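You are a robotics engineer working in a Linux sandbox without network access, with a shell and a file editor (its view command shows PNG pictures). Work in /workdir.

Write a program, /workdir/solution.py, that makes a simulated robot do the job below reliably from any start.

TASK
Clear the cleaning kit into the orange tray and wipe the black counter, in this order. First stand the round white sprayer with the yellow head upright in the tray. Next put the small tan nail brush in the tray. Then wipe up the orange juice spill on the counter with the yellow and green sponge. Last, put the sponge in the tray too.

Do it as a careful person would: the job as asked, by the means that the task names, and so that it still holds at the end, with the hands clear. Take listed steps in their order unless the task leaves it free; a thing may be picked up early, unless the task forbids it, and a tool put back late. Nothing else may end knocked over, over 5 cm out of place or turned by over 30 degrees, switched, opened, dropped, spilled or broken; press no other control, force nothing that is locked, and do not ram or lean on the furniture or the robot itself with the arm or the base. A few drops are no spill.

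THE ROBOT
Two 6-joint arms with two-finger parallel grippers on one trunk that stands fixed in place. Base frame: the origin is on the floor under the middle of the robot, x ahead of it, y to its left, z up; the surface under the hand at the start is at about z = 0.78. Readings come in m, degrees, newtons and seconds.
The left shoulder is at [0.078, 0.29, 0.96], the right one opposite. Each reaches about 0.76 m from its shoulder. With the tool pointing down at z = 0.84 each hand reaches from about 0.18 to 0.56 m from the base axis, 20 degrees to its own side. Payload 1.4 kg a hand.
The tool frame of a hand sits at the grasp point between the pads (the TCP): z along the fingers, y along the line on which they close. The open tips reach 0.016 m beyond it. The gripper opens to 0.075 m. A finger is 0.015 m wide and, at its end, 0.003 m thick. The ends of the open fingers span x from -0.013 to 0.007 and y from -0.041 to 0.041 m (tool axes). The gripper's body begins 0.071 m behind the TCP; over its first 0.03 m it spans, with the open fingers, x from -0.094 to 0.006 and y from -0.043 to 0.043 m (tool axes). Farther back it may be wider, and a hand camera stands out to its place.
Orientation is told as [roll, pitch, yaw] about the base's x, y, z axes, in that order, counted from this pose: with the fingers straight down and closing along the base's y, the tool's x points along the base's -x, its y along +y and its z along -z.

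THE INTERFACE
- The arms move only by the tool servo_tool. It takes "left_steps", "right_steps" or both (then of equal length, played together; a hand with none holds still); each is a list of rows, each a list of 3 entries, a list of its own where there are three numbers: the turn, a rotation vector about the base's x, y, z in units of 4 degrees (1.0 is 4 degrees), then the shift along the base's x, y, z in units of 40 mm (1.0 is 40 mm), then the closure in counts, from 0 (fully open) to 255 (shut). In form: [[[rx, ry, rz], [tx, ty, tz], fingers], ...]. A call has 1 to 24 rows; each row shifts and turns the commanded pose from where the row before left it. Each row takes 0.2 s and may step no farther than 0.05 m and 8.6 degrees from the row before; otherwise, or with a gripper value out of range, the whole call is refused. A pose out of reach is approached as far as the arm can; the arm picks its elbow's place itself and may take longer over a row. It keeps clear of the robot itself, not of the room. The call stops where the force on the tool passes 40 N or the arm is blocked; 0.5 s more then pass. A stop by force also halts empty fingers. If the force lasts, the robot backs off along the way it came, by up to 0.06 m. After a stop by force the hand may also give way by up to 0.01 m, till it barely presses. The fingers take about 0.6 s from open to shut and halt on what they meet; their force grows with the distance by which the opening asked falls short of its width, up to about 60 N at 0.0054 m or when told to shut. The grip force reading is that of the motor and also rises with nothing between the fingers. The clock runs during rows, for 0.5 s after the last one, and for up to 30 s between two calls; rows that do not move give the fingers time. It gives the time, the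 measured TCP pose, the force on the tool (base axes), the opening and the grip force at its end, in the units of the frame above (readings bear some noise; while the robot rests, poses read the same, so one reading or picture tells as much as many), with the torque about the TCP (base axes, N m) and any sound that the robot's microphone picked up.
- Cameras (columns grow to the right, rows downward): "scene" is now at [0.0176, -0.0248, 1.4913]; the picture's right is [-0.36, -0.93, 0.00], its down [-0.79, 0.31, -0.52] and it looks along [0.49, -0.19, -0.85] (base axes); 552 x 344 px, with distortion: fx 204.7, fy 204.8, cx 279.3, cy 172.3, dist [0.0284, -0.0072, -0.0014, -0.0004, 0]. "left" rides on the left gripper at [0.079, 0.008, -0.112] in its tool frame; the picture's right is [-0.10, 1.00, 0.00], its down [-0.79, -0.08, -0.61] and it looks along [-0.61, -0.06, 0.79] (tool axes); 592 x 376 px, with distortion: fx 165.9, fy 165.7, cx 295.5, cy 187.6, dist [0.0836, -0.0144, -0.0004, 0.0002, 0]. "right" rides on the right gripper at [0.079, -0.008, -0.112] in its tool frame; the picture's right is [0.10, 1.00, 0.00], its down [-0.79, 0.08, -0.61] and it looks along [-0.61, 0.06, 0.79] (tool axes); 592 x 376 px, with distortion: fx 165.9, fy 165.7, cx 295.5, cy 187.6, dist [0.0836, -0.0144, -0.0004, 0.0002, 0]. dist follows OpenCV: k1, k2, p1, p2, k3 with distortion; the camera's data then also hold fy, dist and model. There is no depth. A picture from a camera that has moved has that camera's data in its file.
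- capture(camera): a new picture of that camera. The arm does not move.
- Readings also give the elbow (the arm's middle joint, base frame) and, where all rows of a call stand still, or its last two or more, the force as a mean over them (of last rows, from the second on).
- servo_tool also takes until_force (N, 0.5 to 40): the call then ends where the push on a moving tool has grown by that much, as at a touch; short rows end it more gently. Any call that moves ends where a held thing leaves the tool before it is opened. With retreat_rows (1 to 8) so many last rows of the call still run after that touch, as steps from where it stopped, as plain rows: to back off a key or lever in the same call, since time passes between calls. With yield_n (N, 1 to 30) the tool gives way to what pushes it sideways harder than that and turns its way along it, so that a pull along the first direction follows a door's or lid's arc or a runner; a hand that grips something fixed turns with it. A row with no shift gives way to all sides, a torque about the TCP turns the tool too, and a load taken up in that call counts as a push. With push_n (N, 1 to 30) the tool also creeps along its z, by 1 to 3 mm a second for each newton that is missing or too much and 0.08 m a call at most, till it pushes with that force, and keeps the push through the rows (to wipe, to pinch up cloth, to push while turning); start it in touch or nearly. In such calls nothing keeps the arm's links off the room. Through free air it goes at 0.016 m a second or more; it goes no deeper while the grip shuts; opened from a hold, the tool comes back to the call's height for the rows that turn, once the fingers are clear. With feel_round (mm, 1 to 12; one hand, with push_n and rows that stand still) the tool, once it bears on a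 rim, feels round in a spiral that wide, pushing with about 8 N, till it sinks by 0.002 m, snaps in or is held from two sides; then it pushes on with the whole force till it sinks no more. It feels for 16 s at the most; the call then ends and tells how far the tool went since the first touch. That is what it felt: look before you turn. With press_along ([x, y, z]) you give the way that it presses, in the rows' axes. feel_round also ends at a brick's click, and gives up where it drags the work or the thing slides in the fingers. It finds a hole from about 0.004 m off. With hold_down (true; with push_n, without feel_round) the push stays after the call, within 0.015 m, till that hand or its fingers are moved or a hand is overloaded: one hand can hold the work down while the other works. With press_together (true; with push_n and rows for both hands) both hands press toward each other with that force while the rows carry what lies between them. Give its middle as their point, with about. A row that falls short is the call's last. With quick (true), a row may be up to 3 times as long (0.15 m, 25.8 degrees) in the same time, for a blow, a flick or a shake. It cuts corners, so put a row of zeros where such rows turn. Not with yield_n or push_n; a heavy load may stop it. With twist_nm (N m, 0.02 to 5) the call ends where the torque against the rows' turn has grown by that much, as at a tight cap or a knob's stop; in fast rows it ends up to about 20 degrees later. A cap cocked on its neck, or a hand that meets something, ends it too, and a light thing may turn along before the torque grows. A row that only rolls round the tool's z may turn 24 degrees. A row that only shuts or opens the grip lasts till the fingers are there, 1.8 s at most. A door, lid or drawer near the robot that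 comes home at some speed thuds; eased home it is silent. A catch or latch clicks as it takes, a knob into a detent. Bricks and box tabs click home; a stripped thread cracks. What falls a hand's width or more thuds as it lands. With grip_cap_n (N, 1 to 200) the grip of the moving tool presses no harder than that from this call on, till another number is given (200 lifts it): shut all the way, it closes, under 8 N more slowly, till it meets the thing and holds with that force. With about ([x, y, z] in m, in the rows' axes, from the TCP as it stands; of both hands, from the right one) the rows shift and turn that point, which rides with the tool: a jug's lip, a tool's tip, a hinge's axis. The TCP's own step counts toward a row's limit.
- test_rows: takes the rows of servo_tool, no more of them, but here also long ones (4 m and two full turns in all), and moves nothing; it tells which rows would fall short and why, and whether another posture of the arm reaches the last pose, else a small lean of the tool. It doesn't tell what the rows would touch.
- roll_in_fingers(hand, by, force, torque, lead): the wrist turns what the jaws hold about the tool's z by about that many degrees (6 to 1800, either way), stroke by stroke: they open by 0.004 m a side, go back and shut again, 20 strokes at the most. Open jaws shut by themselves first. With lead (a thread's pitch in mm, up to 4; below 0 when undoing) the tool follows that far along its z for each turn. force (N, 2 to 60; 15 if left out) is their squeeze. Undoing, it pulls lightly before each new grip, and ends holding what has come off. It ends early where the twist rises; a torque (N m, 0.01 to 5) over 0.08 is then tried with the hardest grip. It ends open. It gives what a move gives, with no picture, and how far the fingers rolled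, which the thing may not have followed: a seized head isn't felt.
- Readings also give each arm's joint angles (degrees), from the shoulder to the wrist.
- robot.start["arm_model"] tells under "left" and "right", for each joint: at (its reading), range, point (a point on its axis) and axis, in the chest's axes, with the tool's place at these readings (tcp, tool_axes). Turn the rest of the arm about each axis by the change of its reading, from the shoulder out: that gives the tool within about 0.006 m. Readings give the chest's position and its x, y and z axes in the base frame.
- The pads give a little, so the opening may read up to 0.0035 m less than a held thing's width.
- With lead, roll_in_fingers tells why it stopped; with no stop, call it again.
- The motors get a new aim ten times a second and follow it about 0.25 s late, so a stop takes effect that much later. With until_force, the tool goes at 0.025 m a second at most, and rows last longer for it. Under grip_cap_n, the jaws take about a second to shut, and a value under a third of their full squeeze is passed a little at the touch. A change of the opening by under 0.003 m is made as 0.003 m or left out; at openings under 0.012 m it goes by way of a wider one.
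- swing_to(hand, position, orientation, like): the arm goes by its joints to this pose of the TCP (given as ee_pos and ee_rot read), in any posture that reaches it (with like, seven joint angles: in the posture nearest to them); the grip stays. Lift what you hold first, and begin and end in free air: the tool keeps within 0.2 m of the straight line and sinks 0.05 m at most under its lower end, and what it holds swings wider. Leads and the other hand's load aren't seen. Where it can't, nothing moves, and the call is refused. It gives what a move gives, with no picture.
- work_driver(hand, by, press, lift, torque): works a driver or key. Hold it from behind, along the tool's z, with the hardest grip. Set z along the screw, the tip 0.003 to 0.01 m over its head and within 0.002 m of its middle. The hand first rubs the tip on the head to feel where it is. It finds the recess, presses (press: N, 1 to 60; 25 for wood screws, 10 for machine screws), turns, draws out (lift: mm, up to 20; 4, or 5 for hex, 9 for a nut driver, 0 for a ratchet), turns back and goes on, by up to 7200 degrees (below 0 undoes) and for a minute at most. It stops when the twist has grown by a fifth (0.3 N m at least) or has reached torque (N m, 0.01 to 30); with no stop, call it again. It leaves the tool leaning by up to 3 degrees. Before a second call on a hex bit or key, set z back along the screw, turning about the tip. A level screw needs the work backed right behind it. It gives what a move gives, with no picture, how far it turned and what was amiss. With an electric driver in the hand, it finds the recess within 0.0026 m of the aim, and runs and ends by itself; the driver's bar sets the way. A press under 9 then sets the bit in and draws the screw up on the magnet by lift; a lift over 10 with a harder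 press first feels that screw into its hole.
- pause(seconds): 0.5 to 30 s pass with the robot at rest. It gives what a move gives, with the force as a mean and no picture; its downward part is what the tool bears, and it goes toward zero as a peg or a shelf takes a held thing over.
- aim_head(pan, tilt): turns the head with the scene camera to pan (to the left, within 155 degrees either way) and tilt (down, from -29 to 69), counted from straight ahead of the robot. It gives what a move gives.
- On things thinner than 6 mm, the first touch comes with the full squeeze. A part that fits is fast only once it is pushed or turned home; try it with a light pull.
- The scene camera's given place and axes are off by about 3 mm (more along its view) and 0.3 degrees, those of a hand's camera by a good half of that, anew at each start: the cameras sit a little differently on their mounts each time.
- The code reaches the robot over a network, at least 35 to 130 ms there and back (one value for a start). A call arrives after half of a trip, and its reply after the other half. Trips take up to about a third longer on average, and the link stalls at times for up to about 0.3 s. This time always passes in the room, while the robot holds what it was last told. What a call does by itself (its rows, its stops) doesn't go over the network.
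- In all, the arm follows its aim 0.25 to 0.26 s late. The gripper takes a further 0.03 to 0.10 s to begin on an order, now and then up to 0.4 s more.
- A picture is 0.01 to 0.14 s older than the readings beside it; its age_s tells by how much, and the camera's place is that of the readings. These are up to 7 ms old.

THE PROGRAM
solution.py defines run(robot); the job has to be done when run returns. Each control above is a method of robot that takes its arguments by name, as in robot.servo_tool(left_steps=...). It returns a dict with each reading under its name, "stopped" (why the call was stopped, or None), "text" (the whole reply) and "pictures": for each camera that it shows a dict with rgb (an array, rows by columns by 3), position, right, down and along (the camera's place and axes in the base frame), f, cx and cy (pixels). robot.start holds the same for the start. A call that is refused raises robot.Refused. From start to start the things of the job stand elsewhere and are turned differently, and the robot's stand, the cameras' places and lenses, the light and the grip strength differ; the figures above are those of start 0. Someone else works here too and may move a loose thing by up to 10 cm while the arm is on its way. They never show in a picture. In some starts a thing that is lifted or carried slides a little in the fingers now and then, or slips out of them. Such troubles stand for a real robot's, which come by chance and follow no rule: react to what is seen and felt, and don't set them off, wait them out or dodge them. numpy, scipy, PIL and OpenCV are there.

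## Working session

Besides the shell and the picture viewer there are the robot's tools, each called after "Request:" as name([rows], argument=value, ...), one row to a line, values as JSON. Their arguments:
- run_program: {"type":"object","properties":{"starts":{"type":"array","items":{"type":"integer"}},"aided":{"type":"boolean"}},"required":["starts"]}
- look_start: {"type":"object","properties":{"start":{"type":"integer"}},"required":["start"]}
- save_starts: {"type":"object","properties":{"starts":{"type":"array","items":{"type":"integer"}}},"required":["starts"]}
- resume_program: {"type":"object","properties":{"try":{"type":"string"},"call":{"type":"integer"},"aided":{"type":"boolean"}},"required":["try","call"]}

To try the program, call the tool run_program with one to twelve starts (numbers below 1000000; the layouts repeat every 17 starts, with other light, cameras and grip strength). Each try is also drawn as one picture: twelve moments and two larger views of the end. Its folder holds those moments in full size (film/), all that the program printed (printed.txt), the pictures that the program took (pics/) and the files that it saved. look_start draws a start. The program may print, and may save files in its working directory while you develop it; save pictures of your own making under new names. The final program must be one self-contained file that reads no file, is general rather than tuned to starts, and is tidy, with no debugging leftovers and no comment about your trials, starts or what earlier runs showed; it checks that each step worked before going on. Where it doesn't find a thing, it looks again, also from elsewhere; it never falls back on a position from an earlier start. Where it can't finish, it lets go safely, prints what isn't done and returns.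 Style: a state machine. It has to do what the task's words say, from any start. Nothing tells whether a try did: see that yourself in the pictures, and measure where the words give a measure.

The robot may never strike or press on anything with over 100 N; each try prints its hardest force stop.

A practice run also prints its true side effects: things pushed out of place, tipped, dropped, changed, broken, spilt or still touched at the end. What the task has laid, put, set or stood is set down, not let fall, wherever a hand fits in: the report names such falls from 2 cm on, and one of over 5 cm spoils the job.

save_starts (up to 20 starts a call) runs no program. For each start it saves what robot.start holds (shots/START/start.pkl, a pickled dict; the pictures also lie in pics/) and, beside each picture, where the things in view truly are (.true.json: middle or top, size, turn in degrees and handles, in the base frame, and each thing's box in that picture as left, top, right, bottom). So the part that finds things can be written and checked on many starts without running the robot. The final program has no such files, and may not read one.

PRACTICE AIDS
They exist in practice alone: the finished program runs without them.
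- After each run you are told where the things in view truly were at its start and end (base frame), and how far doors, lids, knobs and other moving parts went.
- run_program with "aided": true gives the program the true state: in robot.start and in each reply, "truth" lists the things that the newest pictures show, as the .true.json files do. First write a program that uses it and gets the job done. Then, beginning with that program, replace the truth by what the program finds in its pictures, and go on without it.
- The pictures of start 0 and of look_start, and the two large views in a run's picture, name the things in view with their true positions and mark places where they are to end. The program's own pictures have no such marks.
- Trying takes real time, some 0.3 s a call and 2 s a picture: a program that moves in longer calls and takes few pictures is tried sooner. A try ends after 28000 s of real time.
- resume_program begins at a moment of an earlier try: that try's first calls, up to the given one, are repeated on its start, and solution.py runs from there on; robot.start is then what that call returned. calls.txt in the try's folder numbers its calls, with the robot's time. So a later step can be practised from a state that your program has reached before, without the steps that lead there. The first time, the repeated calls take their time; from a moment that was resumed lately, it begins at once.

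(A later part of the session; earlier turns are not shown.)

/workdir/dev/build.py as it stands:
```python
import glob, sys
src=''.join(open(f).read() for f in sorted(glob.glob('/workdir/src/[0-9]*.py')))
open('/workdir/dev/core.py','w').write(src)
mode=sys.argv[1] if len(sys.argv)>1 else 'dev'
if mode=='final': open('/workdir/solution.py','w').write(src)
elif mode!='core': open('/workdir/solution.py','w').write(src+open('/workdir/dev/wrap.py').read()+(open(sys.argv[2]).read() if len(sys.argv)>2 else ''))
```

```bash
cd /workdir; cat src/40_arm.py; cat dev/lg.py dev/t62.py; cat runs/039_start97000/printed.txt | head -30
```

```text
# ---------------------------------------------------------------- arms

STAND = (-0.3, -0.5, 0.0), (0.162, 0.5, 0.86)   # a box round the robot's own stand


class Arm:
    """One arm. Poses are the hand's true ones: the readings corrected by calibrate()."""

    SHOULDER, UPPER, FORE, KINK, WRIST = 0.02, 0.264, 0.25224, 13.76, 0.074
    TOOL = shift([0.044, 0, 0.1663])
    # Joint ranges; the elbow's ends short of being stretched.
    LOW = np.array([-148.0, -88, 26, -88, 2, -118])
    HIGH = np.array([173.0, 118, 175, 88, 178, 118])
    # By how much friction makes each joint trail its command.
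    LAG = np.array([0.17, 0.6, 0.3, 0.24, 0.25, 0.25])
    WRIST_MOTOR = apply(about(Y, -90), lathe((0.036, -0.03), (0.036, 0.03), (0.036, 0.076))[::2])

    def __init__(self, robot, side):
        self.robot, self.side = robot, side
        self.sign = 1 if side == "right" else -1
        self.base = shift(np.add(robot.start["chest position"], [0.06, -0.3 * self.sign, 0]))
        self.joint_error, self.base_error = np.zeros(6), np.zeros(3)
        self.lead, self.closure = np.zeros(6), 0
        self.load = self.held = None
        self.calibrated = False
        self.take_readings(robot.start)
        self.mount = inverse(self.read_pose) @ View(robot.start["pictures"][side]).pose

    def take_readings(self, reply):
        self.read_pose = shift(reply[self.side + "_ee_pos"])
        rotation = Rotation.from_euler("xyz", reply[self.side + "_ee_rot"], degrees=True)
        self.read_pose[:3, :3] = rotation.as_matrix() * [-1, 1, -1]
        self.opening = reply[self.side + "_opening"]
        self.grip_force = reply[self.side + "_grip_force"]

    def holds(self):
        return self.opening > 0.008 and self.grip_force > 2.0

    # Kinematics of the ideal arm.

    def frames(self, joints):
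        """Poses of the shoulder, the elbow, the forearm's end, the wrist's middle and the tool."""
        q = np.moveaxis(joints, -1, 0)
        chain = [self.base @ about(Z, self.sign * q[0]) @ shift(X * self.SHOULDER)]
        for angle, length in ((q[1], self.UPPER), (q[2] - self.KINK, self.FORE),
                              (q[3] + self.KINK, self.WRIST)):
            chain.append(chain[-1] @ about(Y, angle) @ shift(Z * length))
        hand = about(X, self.sign * (q[4] - 90)) @ about(Z, self.sign * q[5]) @ self.TOOL
        return chain + [chain[-1] @ hand]

    def solve(self, tool):
        """Joints for a tool pose; a pose out of reach gives joints out of range."""
        local = inverse(self.base) @ tool @ inverse(self.TOOL)
        azimuth = np.degrees(np.arctan2(local[..., 1, 3], local[..., 0, 3]))
        local = about(Z, -azimuth) @ local
        pitch = np.arctan2(local[..., 0, 2], local[..., 2, 2]) % (2 * np.pi)
        out = local[..., 0, 3] - self.WRIST * np.sin(pitch) - self.SHOULDER
        up = local[..., 2, 3] - self.WRIST * np.cos(pitch)
        bend = np.arccos(np.clip((out ** 2 + up ** 2 - self.UPPER ** 2 - self.FORE ** 2)
                                 / (2 * self.UPPER * self.FORE), -1, 1))
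        upper = np.arctan2(out, up) - np.arctan2(self.FORE * np.sin(bend),
                                                 self.UPPER + self.FORE * np.cos(bend))
        pitch, upper, bend = np.degrees([pitch, upper, bend])
        hand = about(Y, -pitch) @ local
        swing = np.degrees(np.arctan2(-hand[..., 1, 2], hand[..., 2, 2]))
        spin = np.degrees(np.arctan2(-hand[..., 0, 1], hand[..., 0, 0]))
        return np.stack([self.sign * azimuth, upper, bend + self.KINK, pitch - upper - bend - self.KINK,
                         90 + self.sign * swing, self.sign * spin], -1)

    # Kinematics of the real arm.

    def joints_for(self, tool):
        return self.solve(shift(-self.base_error) @ tool)

    def pose_for(self, joints):
        return shift(self.base_error) @ self.frames(joints)[-1]

    def joint_range(self):
        return self.LOW + np.maximum(self.joint_error, 0), self.HIGH + np.minimum(self.joint_error, 0)

    def margin(self, tool):
        """The least room that any joint has left at a tool pose; below zero it is out of reach."""
        joints, (low, high) = self.joints_for(tool), self.joint_range()
        return np.minimum(joints - low, high - joints).min(-1)

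    def strain(self, tool):
        """By how much the elbow is too straight at a tool pose to guide the hand precisely."""
        return np.maximum(54 - self.joints_for(tool)[..., 2] + self.joint_error[2], 0)

    def clears_body(self, tool):
        """Whether, going by the readings, the hand and the forearm keep clear of the robot's body."""
        shoulder, _, forearm, _, hand = self.frames(self.joints_for(tool) - self.joint_error)
        points = apply(hand, np.vstack([Gripper.fingers(Gripper.widest), Gripper.body(Gripper.widest)]))
        from_shoulder = np.linalg.norm(points - place_of(shoulder)[..., None, :], axis=-1)
        hand_clear = np.all((from_shoulder > 0.066) & (box_distance(points, *STAND) > 0.012), -1)
        return hand_clear & ((forearm[..., 0, 3] > 0.21) | (forearm[..., 2, 3] > 1.0))

    def nearest(self, tool, spare=3.0):
        """The joints within range that come nearest to a tool pose."""
        low, high = self.joint_range()
        return np.clip(self.joints_for(tool), low + spare, high - spare)

    def bearing(self, point):
        offset = point - place_of(self.base)
        return np.degrees(np.arctan2(offset[..., 1], offset[..., 0]))

    @property
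    def pose(self):
        return self.pose_for(self.solve(self.read_pose) + self.joint_error)

    def skin(self, tool, opening):
        """Points on the hand and the wrist."""
        wrist = shift(self.base_error) @ self.frames(self.joints_for(tool))[-2]
        return np.concatenate([apply(tool, np.vstack([Gripper.fingers(opening), Gripper.body(opening)])),
                               apply(wrist, self.WRIST_MOTOR)], -2)

    def spine(self, tool):
        """Points along the middle of the arm and the hand."""
        chain = [place_of(frame) + self.base_error for frame in self.frames(self.joints_for(tool))]
        return np.stack([first + share * (last - first) for first, last in zip(chain, chain[1:])
                         for share in np.linspace(0.2, 1, 5)], -2)

    # Sight.

    def look(self):
        """A view from the hand's camera, with the camera where it truly is."""
        picture = self.robot.capture(camera=self.side)["pictures"][self.side]
        view = View(picture, inverse(self.mount), self.opening)
        self.read_pose = view.pose @ inverse(self.mount)
        view.pose = self.pose @ self.mount
        return view

    def calibrate(self, sightings, tray):
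        """Fit the arm's errors to sightings of the tray, each (view, pose as read, outline rays).

        Returns whether the fit explains what was seen.
        """
        read = np.stack([sighting[1] for sighting in sightings])
        joints = self.solve(read)

        def errors(x):
            """The readings are off mainly in orientation, so the base makes up for the place."""
            return x[:6], x[6:] + place_of(read - self.frames(joints + x[:6])[-1]).mean(0)

        def residuals(x):
            self.joint_error, self.base_error = errors(x)
            gaps = []
            for tool, (view, _, rays) in zip(self.pose_for(joints + x[:6]), sightings):
                view.pose = tool @ self.mount
                gaps.append(view.gaps(tray, Tray.parts["orange"], rays[::3]))
            return np.concatenate(gaps)

        robust_fit(residuals, (0.6, 0.6, 0.6, 3, 3, 3, 0.008, 0.008, 0.005), (25, 10, 4, 1.5))
        self.calibrated = np.mean([outline_found(view, Tray, tray, "orange", rays)
                                   for view, _, rays in sightings]) > 0.7
        if not self.calibrated:
            self.joint_error, self.base_error = np.zeros(6), np.zeros(3)
        return self.calibrated

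    # Motion.

    def play(self, rows, **options):
        reply = self.robot.servo_tool(**{self.side + "_steps": rows}, **options)
        self.take_readings(reply)
        if reply["stopped"]:
            self.lead = np.zeros(6)
        return reply["stopped"]

    def play_through(self, aims, **options):
        """Go through joint readings; returns why it stopped, if so, and the readings left.

        Each joint's command leads it by its lag. The rows count from where the hand is,
        so they also make up for what it missed before.
        """
        joints, leads = np.vstack([self.solve(self.read_pose), aims]), [self.lead]
        for aim, step in zip(aims, np.diff(joints, axis=0)):
            gain = np.interp(aim[2], (32, 48), (0, 7))   # a straight elbow's lag is erratic
            leads.append(np.clip(leads[-1] + gain * step, -self.LAG, self.LAG))
        commands, self.lead = self.frames(joints + leads)[-1], leads[-1]
        rows, aim_of_row = [], []
        for k, (rotvec, offset) in enumerate(map(difference, commands, commands[1:])):
            count = 1 + int(max(np.linalg.norm(rotvec) / 8.0, np.linalg.norm(offset) / 0.045))
            rows += [[(rotvec / count / 4).tolist(), (offset / count / 0.04).tolist(), self.closure]] * count
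            aim_of_row += [k] * count
        for first in range(0, len(rows), 24):
            stopped = self.play(rows[first:first + 24], **options)
            if stopped:
                row = re.search(r"row (\d+)", stopped)
                return stopped, aims[aim_of_row[first:][:int(row[1]) if row else 1][-1]:]
        return None, []

    def follow(self, path, **options):
        """Lead the hand along the poses, one a row; returns why it stopped early, if it did.

        A soft thing that gives in the fingers can be reported as lost; then the hand goes on.
        """
        aims = self.joints_for(np.asarray(path)) - self.joint_error
        for _ in range(6):
            stopped, aims = self.play_through(aims, **options)
            if not (stopped and "left the tool" in stopped and self.holds()):
                break
        return stopped

    def move(self, goal, step=0.012, **options):
        return self.follow(between(self.pose, goal, step, 4.0), **options)

    def settle(self, goal):
        """Close the gap that the soft joints leave, above all in the way that the fingers close."""
        for _ in range(3):
            rotvec, offset = difference(np.eye(4), inverse(goal) @ self.pose)
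            if np.all(np.abs(offset) < (0.004, 0.002, 0.003)) and np.linalg.norm(rotvec) < 2:
                break
            stopped = self.move(goal)
            if stopped:
                return stopped
        if differ(self.pose, goal, 0.015, 10):
            raise Setback(f"the {self.side} hand does not get where it should")
        return None

    def creep(self, start, goal):
        """Go along a straight way in short steps and get back onto it after each."""
        for station in [start, *between(start, goal, 0.009)]:
            stopped = self.settle(station)
            if stopped:
                return stopped
        return None

    def set_fingers(self, opening, rows=4, **options):
        self.closure = int(np.clip(round(255 * (1 - opening / Gripper.widest)), 0, 255))
        return self.play([[[0, 0, 0], [0, 0, 0], self.closure]] * rows, **options)


import sys,glob,time; sys.path.insert(0,'/workdir/dev')
from core import *
import pickle
np.set_printoptions(precision=4,suppress=True,linewidth=190)
def load(n):
    if isinstance(n,str) and "_" in n: return pickle.load(open(f"/workdir/runs/{n.replace(chr(95),chr(95)+chr(115)+chr(116)+chr(97)+chr(114)+chr(116))}/log.pkl","rb"))
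    d=glob.glob('/workdir/runs/%03d_*'%int(n))[0]; return pickle.load(open(d+'/log.pkl','rb'))
def view(log,i):
    name,kw,r=log[i]; c=kw['camera']; pic=r['pictures'][c]
    if c=='scene': return View(pic)
    V=View(pic,inverse(kw['cam'])@kw['hand'],kw['opening']); V.pose=kw['cam']; V.hand=kw['hand']; return V
def pic(log,i,scale=1.,gamma=.7,crop=None):
    name,kw,r=log[i]; im=r['pictures'][kw['camera']]['rgb'][:,:,::-1]
    im=(255*np.clip(im/210.,0,1)**gamma).astype(np.uint8)
    im=cv2.resize(im,None,fx=scale,fy=scale,interpolation=cv2.INTER_CUBIC)
    return im
def draw(im,V,shape,pose,scale=1.,col=(0,255,0)):
    if pose is None: return im
    for solids in shape.parts.values():
        for s in solids:
            h=cv2.convexHull(((V.project(apply(pose,s))+.5)*scale-.5).astype(np.float32))
            cv2.polylines(im,[np.round(h*8).astype(np.int32)],True,col,1,cv2.LINE_AA,3)
    return im
def sheet(ims,cols=2,labels=None,name='a'):
    H=max(i.shape[0] for i in ims); W=max(i.shape[1] for i in ims); out=np.zeros((H*-(-len(ims)//cols),W*cols,3),np.uint8)
    for k,im in enumerate(ims):
        y,x=k//cols*H,k%cols*W; out[y:y+im.shape[0],x:x+im.shape[1]]=im
        if labels is not None: cv2.putText(out,str(labels[k]),(x+4,y+16),0,.55,(0,255,255),2)
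    cv2.imwrite(f'/workdir/viz/{name}.png',out)
def top(log,i,c=(.42,.22),half=.14,px=.0008,gain=150.,gamma=.7,V=None):
    V=V or view(log,i); name,kw,r=log[i]; im=r['pictures'][kw['camera']]['rgb'][:,:,::-1]
    a=np.arange(half,-half,-px); Yy,Xx=np.meshgrid(a+c[1],a+c[0]); P=np.stack([Xx,Yy,Xx*0+COUNTER],-1)
    u=V.project(P.reshape(-1,3)).reshape(*Xx.shape,2).astype(np.float32)
    o=cv2.remap(im,u[...,0],u[...,1],cv2.INTER_CUBIC); o=(255*np.clip(o/gain,0,1)**gamma).astype(np.uint8)
    for x in np.arange(-1,1,.05):
        for y in np.arange(-1,1,.05):
            cv2.circle(o,(int(round((c[1]+half-y)/px)),int(round((c[0]+half-x)/px))),1,(0,255,0) if round(x*20)%2 or round(y*20)%2 else (0,0,255),-1)
    return o
if __name__=='__main__':
    log=load(sys.argv[1]); ids=[int(a) for a in sys.argv[2:]]
    sheet([pic(log,i) for i in ids],2 if len(ids)<7 else 3,ids)
def scatter(x,y,c,step,size=440):
    im=np.full((size,size,3),255,np.uint8); x=np.asarray(x); y=np.asarray(y)
    lo=np.array([x.min(),y.min()])-step/2; s=(size-40)/(max(np.ptp(x),np.ptp(y))+step)
    px=lambda a,b:(int(35+(a-lo[0])*s),int(size-20-(b-lo[1])*s))
    for v in np.arange(-2,2,step):
        if lo[0]<v<lo[0]+size/s: cv2.line(im,px(v,lo[1]),px(v,lo[1]+size/s),(220,)*3); cv2.putText(im,'%.2f'%v,(px(v,0)[0]-12,size-5),0,.33,(0,0,0))
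        if lo[1]<v<lo[1]+size/s: cv2.line(im,px(lo[0],v),px(lo[0]+size/s,v),(220,)*3); cv2.putText(im,'%.2f'%v,(1,px(0,v)[1]+3),0,.33,(0,0,0))
    col=cv2.applyColorMap((255*(c-c.min())/(np.ptp(c)+1e-9)).astype(np.uint8)[:,None],cv2.COLORMAP_JET)[:,0]
    for a,b,k in zip(x,y,col): cv2.circle(im,px(a,b),2,k.tolist(),-1)
    cv2.putText(im,'c %.2f..%.2f'%(c.min(),c.max()),(300,14),0,.4,(0,0,0))
    return im
import sys; sys.path.insert(0,'/workdir/dev')
from lg import *
import core,core_old,os
B=pickle.load(open('/workdir/dev/B.pkl','rb'))
log=load('035_86010')
class R:
    def __init__(s,st): s.start=st
arm=Arm(R(log[0][2]),'left')
for d in (0,-.003,-.006,-.01,-.02,.01,.02,.03): print(d,arm.clears_body(shift([d,0,0])@B).mean().round(3),end='; ')
print()
allp=pickle.load(open('/workdir/dev/allq.pkl','rb'))
for side in ('left','right'):
    arm=Arm(R(log[0][2]),side); q=np.array([q for s,q,m in allp if s==side]); m=np.array([m for s,q,m in allp if s==side])
    c=arm.clears_body(arm.frames(q)[-1]); print(side,len(q),'met',m.sum(),'of these clear',(c&m).sum(),'not met but flagged',(~c&~m).sum())
# grips old and new
for d in sorted(sum([glob.glob('/workdir/runs/%s_*'%p) for p in sys.argv[1:]],[])):
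    log=pickle.load(open(d+'/log.pkl','rb')); out=[]
    for i,n,snap in [(i,s[0],s[1]) for i,e in enumerate(log) for s in e[1].get('states',[])]:
        if n!='reach' or len(out)>3: continue
        g=[]
        for M in (core_old,core):
            things={getattr(M,k):v for k,v in snap['things'].items()}
            arm=M.Arm(R(log[0][2]),snap['side']); a=snap['arms'][snap['side']]
            arm.joint_error,arm.base_error=a['joint_error'],a['base_error']
            G=M.plan_grips(arm,getattr(M,snap['shape']),things); g.append(G[0] if G else None)
        f=lambda G:'None' if G is None else 'lean %.0f roll %.0f x %.0f'%(np.degrees(np.arcsin(G[0,2])),np.degrees(np.arcsin(G[1,2])),1000*G[0,3])
        if f(g[0])!=f(g[1]): out.append('%s: %s -> %s'%(snap['shape'],f(g[0]),f(g[1])))
    if out: print(os.path.basename(d),int(d.split('start')[1])%17,sorted(set(out)))
Setback in grasp: the nail brush has been moved
Setback in reach: the nail brush is out of reach
Setback in reach: the nail brush is out of reach
Setback in reach: the nail brush is out of reach
Setback in reach: the nail brush is out of reach
Setback in reach: the nail brush is out of reach
Setback in reach: the nail brush is out of reach
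Setback in reach: the nail brush is out of reach
Setback in reach: the nail brush is out of reach
Setback in reach: the nail brush is out of reach
Setback in reach: the nail brush is out of reach
Setback in reach: the nail brush is out of reach
Not done: put the nail brush in the tray; wipe up the juice; put the sponge in the tray
```

View /workdir/runs/039_start97000/film.png

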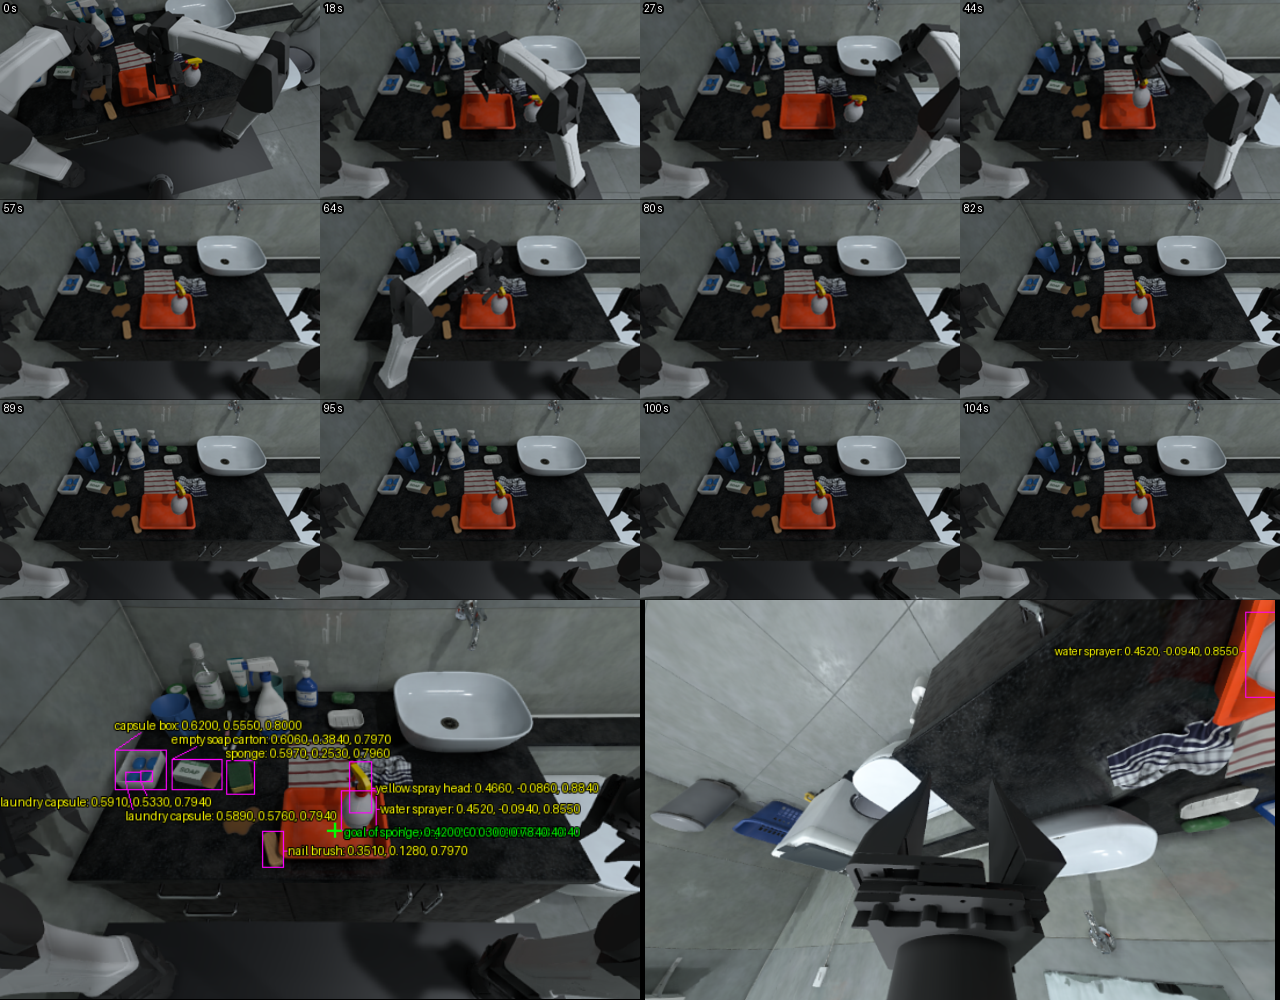

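```bash
cd /workdir; ls shots | head -30; ls shots/0 shots/0/pics; python3 - <<'E'
import json,glob
f=glob.glob('/workdir/shots/0/**/*scene*.true.json',recursive=True)[0]
print(open(f).read()[:1500])
E
cat dev/t59.py; cat dev/mk.py; cat dev/wrap.py
```

```text
0
1
10
11
12
13
14
15
16
17
18
19
2
20
200
201
202
203
204
205
206
207
208
209
21
210
211
212
213
214
shots/0:
pics
start.pkl

shots/0/pics:
000_left.json
000_left.png
000_left.true.json
000_right.json
000_right.png
000_right.true.json
000_scene.json
000_scene.png
000_scene.true.json
{"time_s": 0.0, "things": [{"name": "water sprayer", "centre": [0.46, -0.27, 0.851], "size": [0.088, 0.086, 0.143], "yaw": -90.0, "tilt": 0, "foot_top_z": [0.78, 0.923], "box": [289, 138, 307, 164]}, {"name": "tray", "top": [0.443, -0.057, 0.784], "size": [0.224, 0.161], "yaw": 4.0}, {"name": "nail brush", "centre": [0.44, 0.14, 0.797], "size": [0.095, 0.036, 0.034], "yaw": -15.0, "tilt": 0, "foot_top_z": [0.78, 0.814], "box": [190, 179, 203, 204]}, {"name": "sponge", "centre": [0.664, 0.201, 0.796], "corners": [[0.718, 0.201, 0.797], [0.643, 0.251, 0.809], [0.61, 0.201, 0.783], [0.685, 0.151, 0.783]], "top_z": 0.812, "box": [161, 140, 186, 158]}, {"name": "red trigger", "centre": [0.46, -0.231, 0.924], "handles": [[0.46, -0.227, 0.912]], "moves": "turns", "axis": [-1.0, 0.0, 0.0], "pivot": [0.46, -0.239, 0.953], "now": -0.0, "shut_open": [0.0, 20.0]}, {"name": "yellow spray head", "centre": [0.46, -0.254, 0.88], "size": [0.083, 0.032, 0.181], "yaw": -90.0, "tilt": 0, "foot_top_z": [0.789, 0.97], "box": [282, 125, 305, 149]}, {"name": "orange tray", "centre": [0.443, -0.057, 0.809], "size": [0.276, 0.213, 0.058], "yaw": 4.0, "tilt": 0, "foot_top_z": [0.78, 0.838], "box": [211, 143, 285, 211]}, {"name": "checked cloth", "centre": [0.678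, -0.184, 0.792], "corners": [[0.74, -0.256, 0.79], [0.738, -0.108, 0.796], [0.601, -0.095, 0.781], [0.606, -0.281, 0.781]], "top_z": 0.821, "own_corners": [[0.725, -0.123, 0.781], [0.601, -0.095, 0.781], [0.606, -0.281, 0.781], [0.718, -0.243, 
import sys; sys.path.insert(0,'/workdir/dev')
from lg import *
import core,os
class R:
    def __init__(s,st): s.start=st
for d in sorted(sum([glob.glob('/workdir/runs/%s_*'%p) for p in sys.argv[1:]],[])):
    log=pickle.load(open(d+'/log.pkl','rb')); out=[]
    for i,n,snap in [(i,s[0],s[1]) for i,e in enumerate(log) for s in e[1].get('states',[])]:
        if n!='stow': continue
        cl=Clutter.__new__(Clutter); cl.__dict__.update(snap['clutter'])
        things={getattr(core,k):v for k,v in snap['things'].items()}
        arm=Arm(R(log[0][2]),snap['side']); a=snap['arms'][snap['side']]
        arm.joint_error,arm.base_error,arm.held,arm.read_pose,arm.opening=a['joint_error'],a['base_error'],a['held'],a['read_pose'],a['opening']
        arm.load=getattr(core,a['load'])
        t=time.time(); g=plan_way_in(arm,{**things,cl:np.eye(4)}); t=time.time()-t
        p=place_of(arm.pose@arm.held)
        out.append('%s depth %4.0f %s %.2fs'%(a['load'][:3],1000*(things[Tray][0,3]-p[0]),'-' if g is None else (1000*place_of(g-arm.pose)).round()[:2],t))
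    print(os.path.basename(d),' | '.join(out))
"""mk.py RUN CALL extra.py : build a dev solution that resumes RUN at CALL with the job's state restored."""
import sys,base64,pickle,subprocess; sys.path.insert(0,'/workdir/dev')
subprocess.run(['python3','/workdir/dev/build.py','core'])
from lg import *
log=load(sys.argv[1]); n=int(sys.argv[2])
name,snap=[s for e in log[:n+1] for s in e[1].get('states',[])][-1]
print('state',name,[ (i,s[0]) for i,e in enumerate(log) for s in e[1].get('states',[])])
blob=base64.b85encode(__import__('zlib').compress(pickle.dumps(snap))).decode()
open('/workdir/dev/_tmp.py','w').write(f'''
import base64,zlib
def restore(robot):
    s=pickle.loads(zlib.decompress(base64.b85decode({blob!r})))
    readings=robot.pause(seconds=0.5); robot.start=dict(readings,pictures={{c:robot.capture(camera=c)['pictures'][c] for c in ('left','right')}})
    J=Job(robot); G=globals(); J.things={{G[k]:v for k,v in s['things'].items()}}; J.shape=s['shape'] and G[s['shape']]; J.grip,J.aim=s['grip'],s['aim']; J.kind=J.shape and [k for k in (Sprayer,Brush,Sponge) if issubclass(J.shape,k)][0]
    for a in J.arms:
        d=s['arms'][a.side]
        a.joint_error,a.base_error,a.closure,a.held,a.calibrated=d['joint_error'],d['base_error'],d['closure'],d['held'],d['calibrated']; a.load=d['load'] and G[d['load']]
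        if a.side==s['side']: J.arm=a
    if s['spill']:
        J.spill=Spill.__new__(Spill); vars(J.spill).update(s['spill']); J.clutter=Clutter.__new__(Clutter); vars(J.clutter).update(s['clutter'])
    return J,{name!r}
'''+open(sys.argv[3]).read())
subprocess.run(['python3','/workdir/dev/build.py','dev','/workdir/dev/_tmp.py'])


# ================================================================ DEV WRAPPER
import pickle, traceback, time
np.set_printoptions(precision=4, suppress=True, linewidth=200)
_TRACE = []


def trace(*a):
    _TRACE.append(" ".join(map(str, a)))


class Logged:
    def __init__(self, robot):
        self._robot, self.start, self.Refused = robot, robot.start, robot.Refused
        self.log = [("start", {}, robot.start)]

    def __getattr__(self, name):
        def call(**kw):
            reply = getattr(self._robot, name)(**kw)
            self.log.append((name, kw, reply))
            n = len(self.log) - 1
            if name == "capture":
                trace(f"  #{n} capture {kw['camera']}")
            else:
                side = "left" if "left_steps" in kw else "right" if "right_steps" in kw else kw.get("hand", "left")
                extra = [l for l in reply["text"].split("\n") if not any(l.startswith(k) for k in ("time_s", "left_", "right_", "chest", "head")) and "joints allow" not in l]
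                opts = {k: v for k, v in kw.items() if not k.endswith("steps")}
                trace(f"  #{n} t{reply.get('time_s')} {name[:5]} {side[0]} x{len(kw.get(side + '_steps', []))} {opts or ''}", *(reply.get(side + k) for k in ("_ee_pos", "_ee_rot", "_wrist_force", "_opening", "_grip_force")), reply.get("stopped") or "", extra or "")
            return reply
        return call


def _wrapped(inner):
    def run(robot):
        logged = Logged(robot)
        try:
            inner(logged)
        except Exception:
            print(traceback.format_exc())
        finally:
            trace("cpu", time.process_time())
            pickle.dump(logged.log, open("log.pkl", "wb"))
            open("trace.txt", "w").write("\n".join(_TRACE) + "\n")
    return run


if "run" in globals():
    run = _wrapped(run)


_look = Arm.look


def _logged_look(self):
    view = _look(self)
    log = getattr(self.robot, "log", None)
    if log is not None:
        log[-1][1].update(cam=view.pose.copy(), hand=self.pose, opening=self.opening, errors=(self.joint_error, self.base_error), load=self.load and self.load.__name__, held=getattr(self, "held", None))
    return view


Arm.look = _logged_look


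def tilt_of(pose):
    return np.degrees(np.arccos(np.clip(pose[..., 2, 2], -1, 1)))


def _short(p):
    return None if p is None else "(%.3f %.3f %.3f y%.0f t%.0f)" % (*place_of(p), yaw_of(p), tilt_of(p))


def _state(name):
    inner = getattr(Job, name)

    def state(self):
        log = self.robot.log
        snap = dict(things={k.__name__: v for k, v in self.things.items()}, shape=self.shape and self.shape.__name__, grip=self.grip, aim=self.aim, side=self.arm and self.arm.side,
                    arms={a.side: dict(joint_error=a.joint_error, base_error=a.base_error, closure=a.closure, load=a.load and a.load.__name__, held=a.held, calibrated=a.calibrated, read_pose=a.read_pose, opening=a.opening, grip_force=a.grip_force) for a in self.arms},
                    spill=self.spill and dict(vars(self.spill)), clutter=self.clutter and dict(vars(self.clutter)))
        log[-1][1].setdefault("states", []).append((name, snap))
        trace("STATE", name, snap["shape"], {k: _short(v) for k, v in snap["things"].items()}, "juice", self.spill and len(self.spill.juice), "cpu %.1f" % time.process_time())
        try:
            return inner(self)
        except Setback as e:
            trace("SETBACK", e)
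            raise
    state.__name__ = name
    setattr(Job, name, state)


for _n in "survey search choose nudge calibrate reach grasp put_back set_aside wipe inspect stow recover give_up finish right_it".split():
    if hasattr(Job, _n):
        _state(_n)


def _traced(owner, name, show):
    inner = owner[name] if isinstance(owner, dict) else getattr(owner, name)

    def f(*a, **k):
        out = inner(*a, **k)
        trace("   ", name, show(out, *a))
        return out
    if isinstance(owner, dict):
        owner[name] = f
    else:
        setattr(owner, name, f)


_traced(globals(), "find_held", lambda o, v, s, t, h: None if o is None else difference(inverse(h), inverse(o)))
_traced(globals(), "plan_spot", lambda o, *a: _short(o))
_traced(globals(), "plan_counter_spot", lambda o, *a: _short(o))
_traced(globals(), "plan_strokes", lambda o, *a: [[_short(e) for e in s] for s in o])
_traced(globals(), "plan_grips", lambda o, *a: o and "lean %.0f roll %.0f yaw %.0f" % (*np.degrees(np.arcsin(o[0][:2, 2])), yaw_of(o[0])))
_traced(globals(), "find_tray", lambda o, *a: _short(o))
_traced(globals(), "sponge_lies_flat", lambda o, *a: o)
_traced(globals(), "plan_nudge", lambda o, *a: o and [_short(p) for p in o])
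_traced(Job, "look_closely", lambda o, j: j.shape.__name__ + _short(o))
_traced(Arm, "calibrate", lambda o, a, *r: (o, a.joint_error, a.base_error))


_settle = Arm.settle


def _logged_settle(self, goal, *a, **k):
    _GOAL.append(goal)
    try:
        return _settle(self, goal, *a, **k)
    finally:
        _GOAL.pop()


_GOAL = []
Arm.settle = _logged_settle
_move = Arm.move


def _logged_move(self, goal, *a, **k):
    out = _move(self, goal, *a, **k)
    _TRACE[-1] += " err " + " ".join("%.1f" % v for v in 1000 * place_of(inverse(goal) @ self.pose))
    return out


Arm.move = _logged_move
_creep = Arm.creep


def _looking_creep(self, *a, **k):
    out = _creep(self, *a, **k)
    self.look()
    return out


Arm.creep = _looking_creep
```

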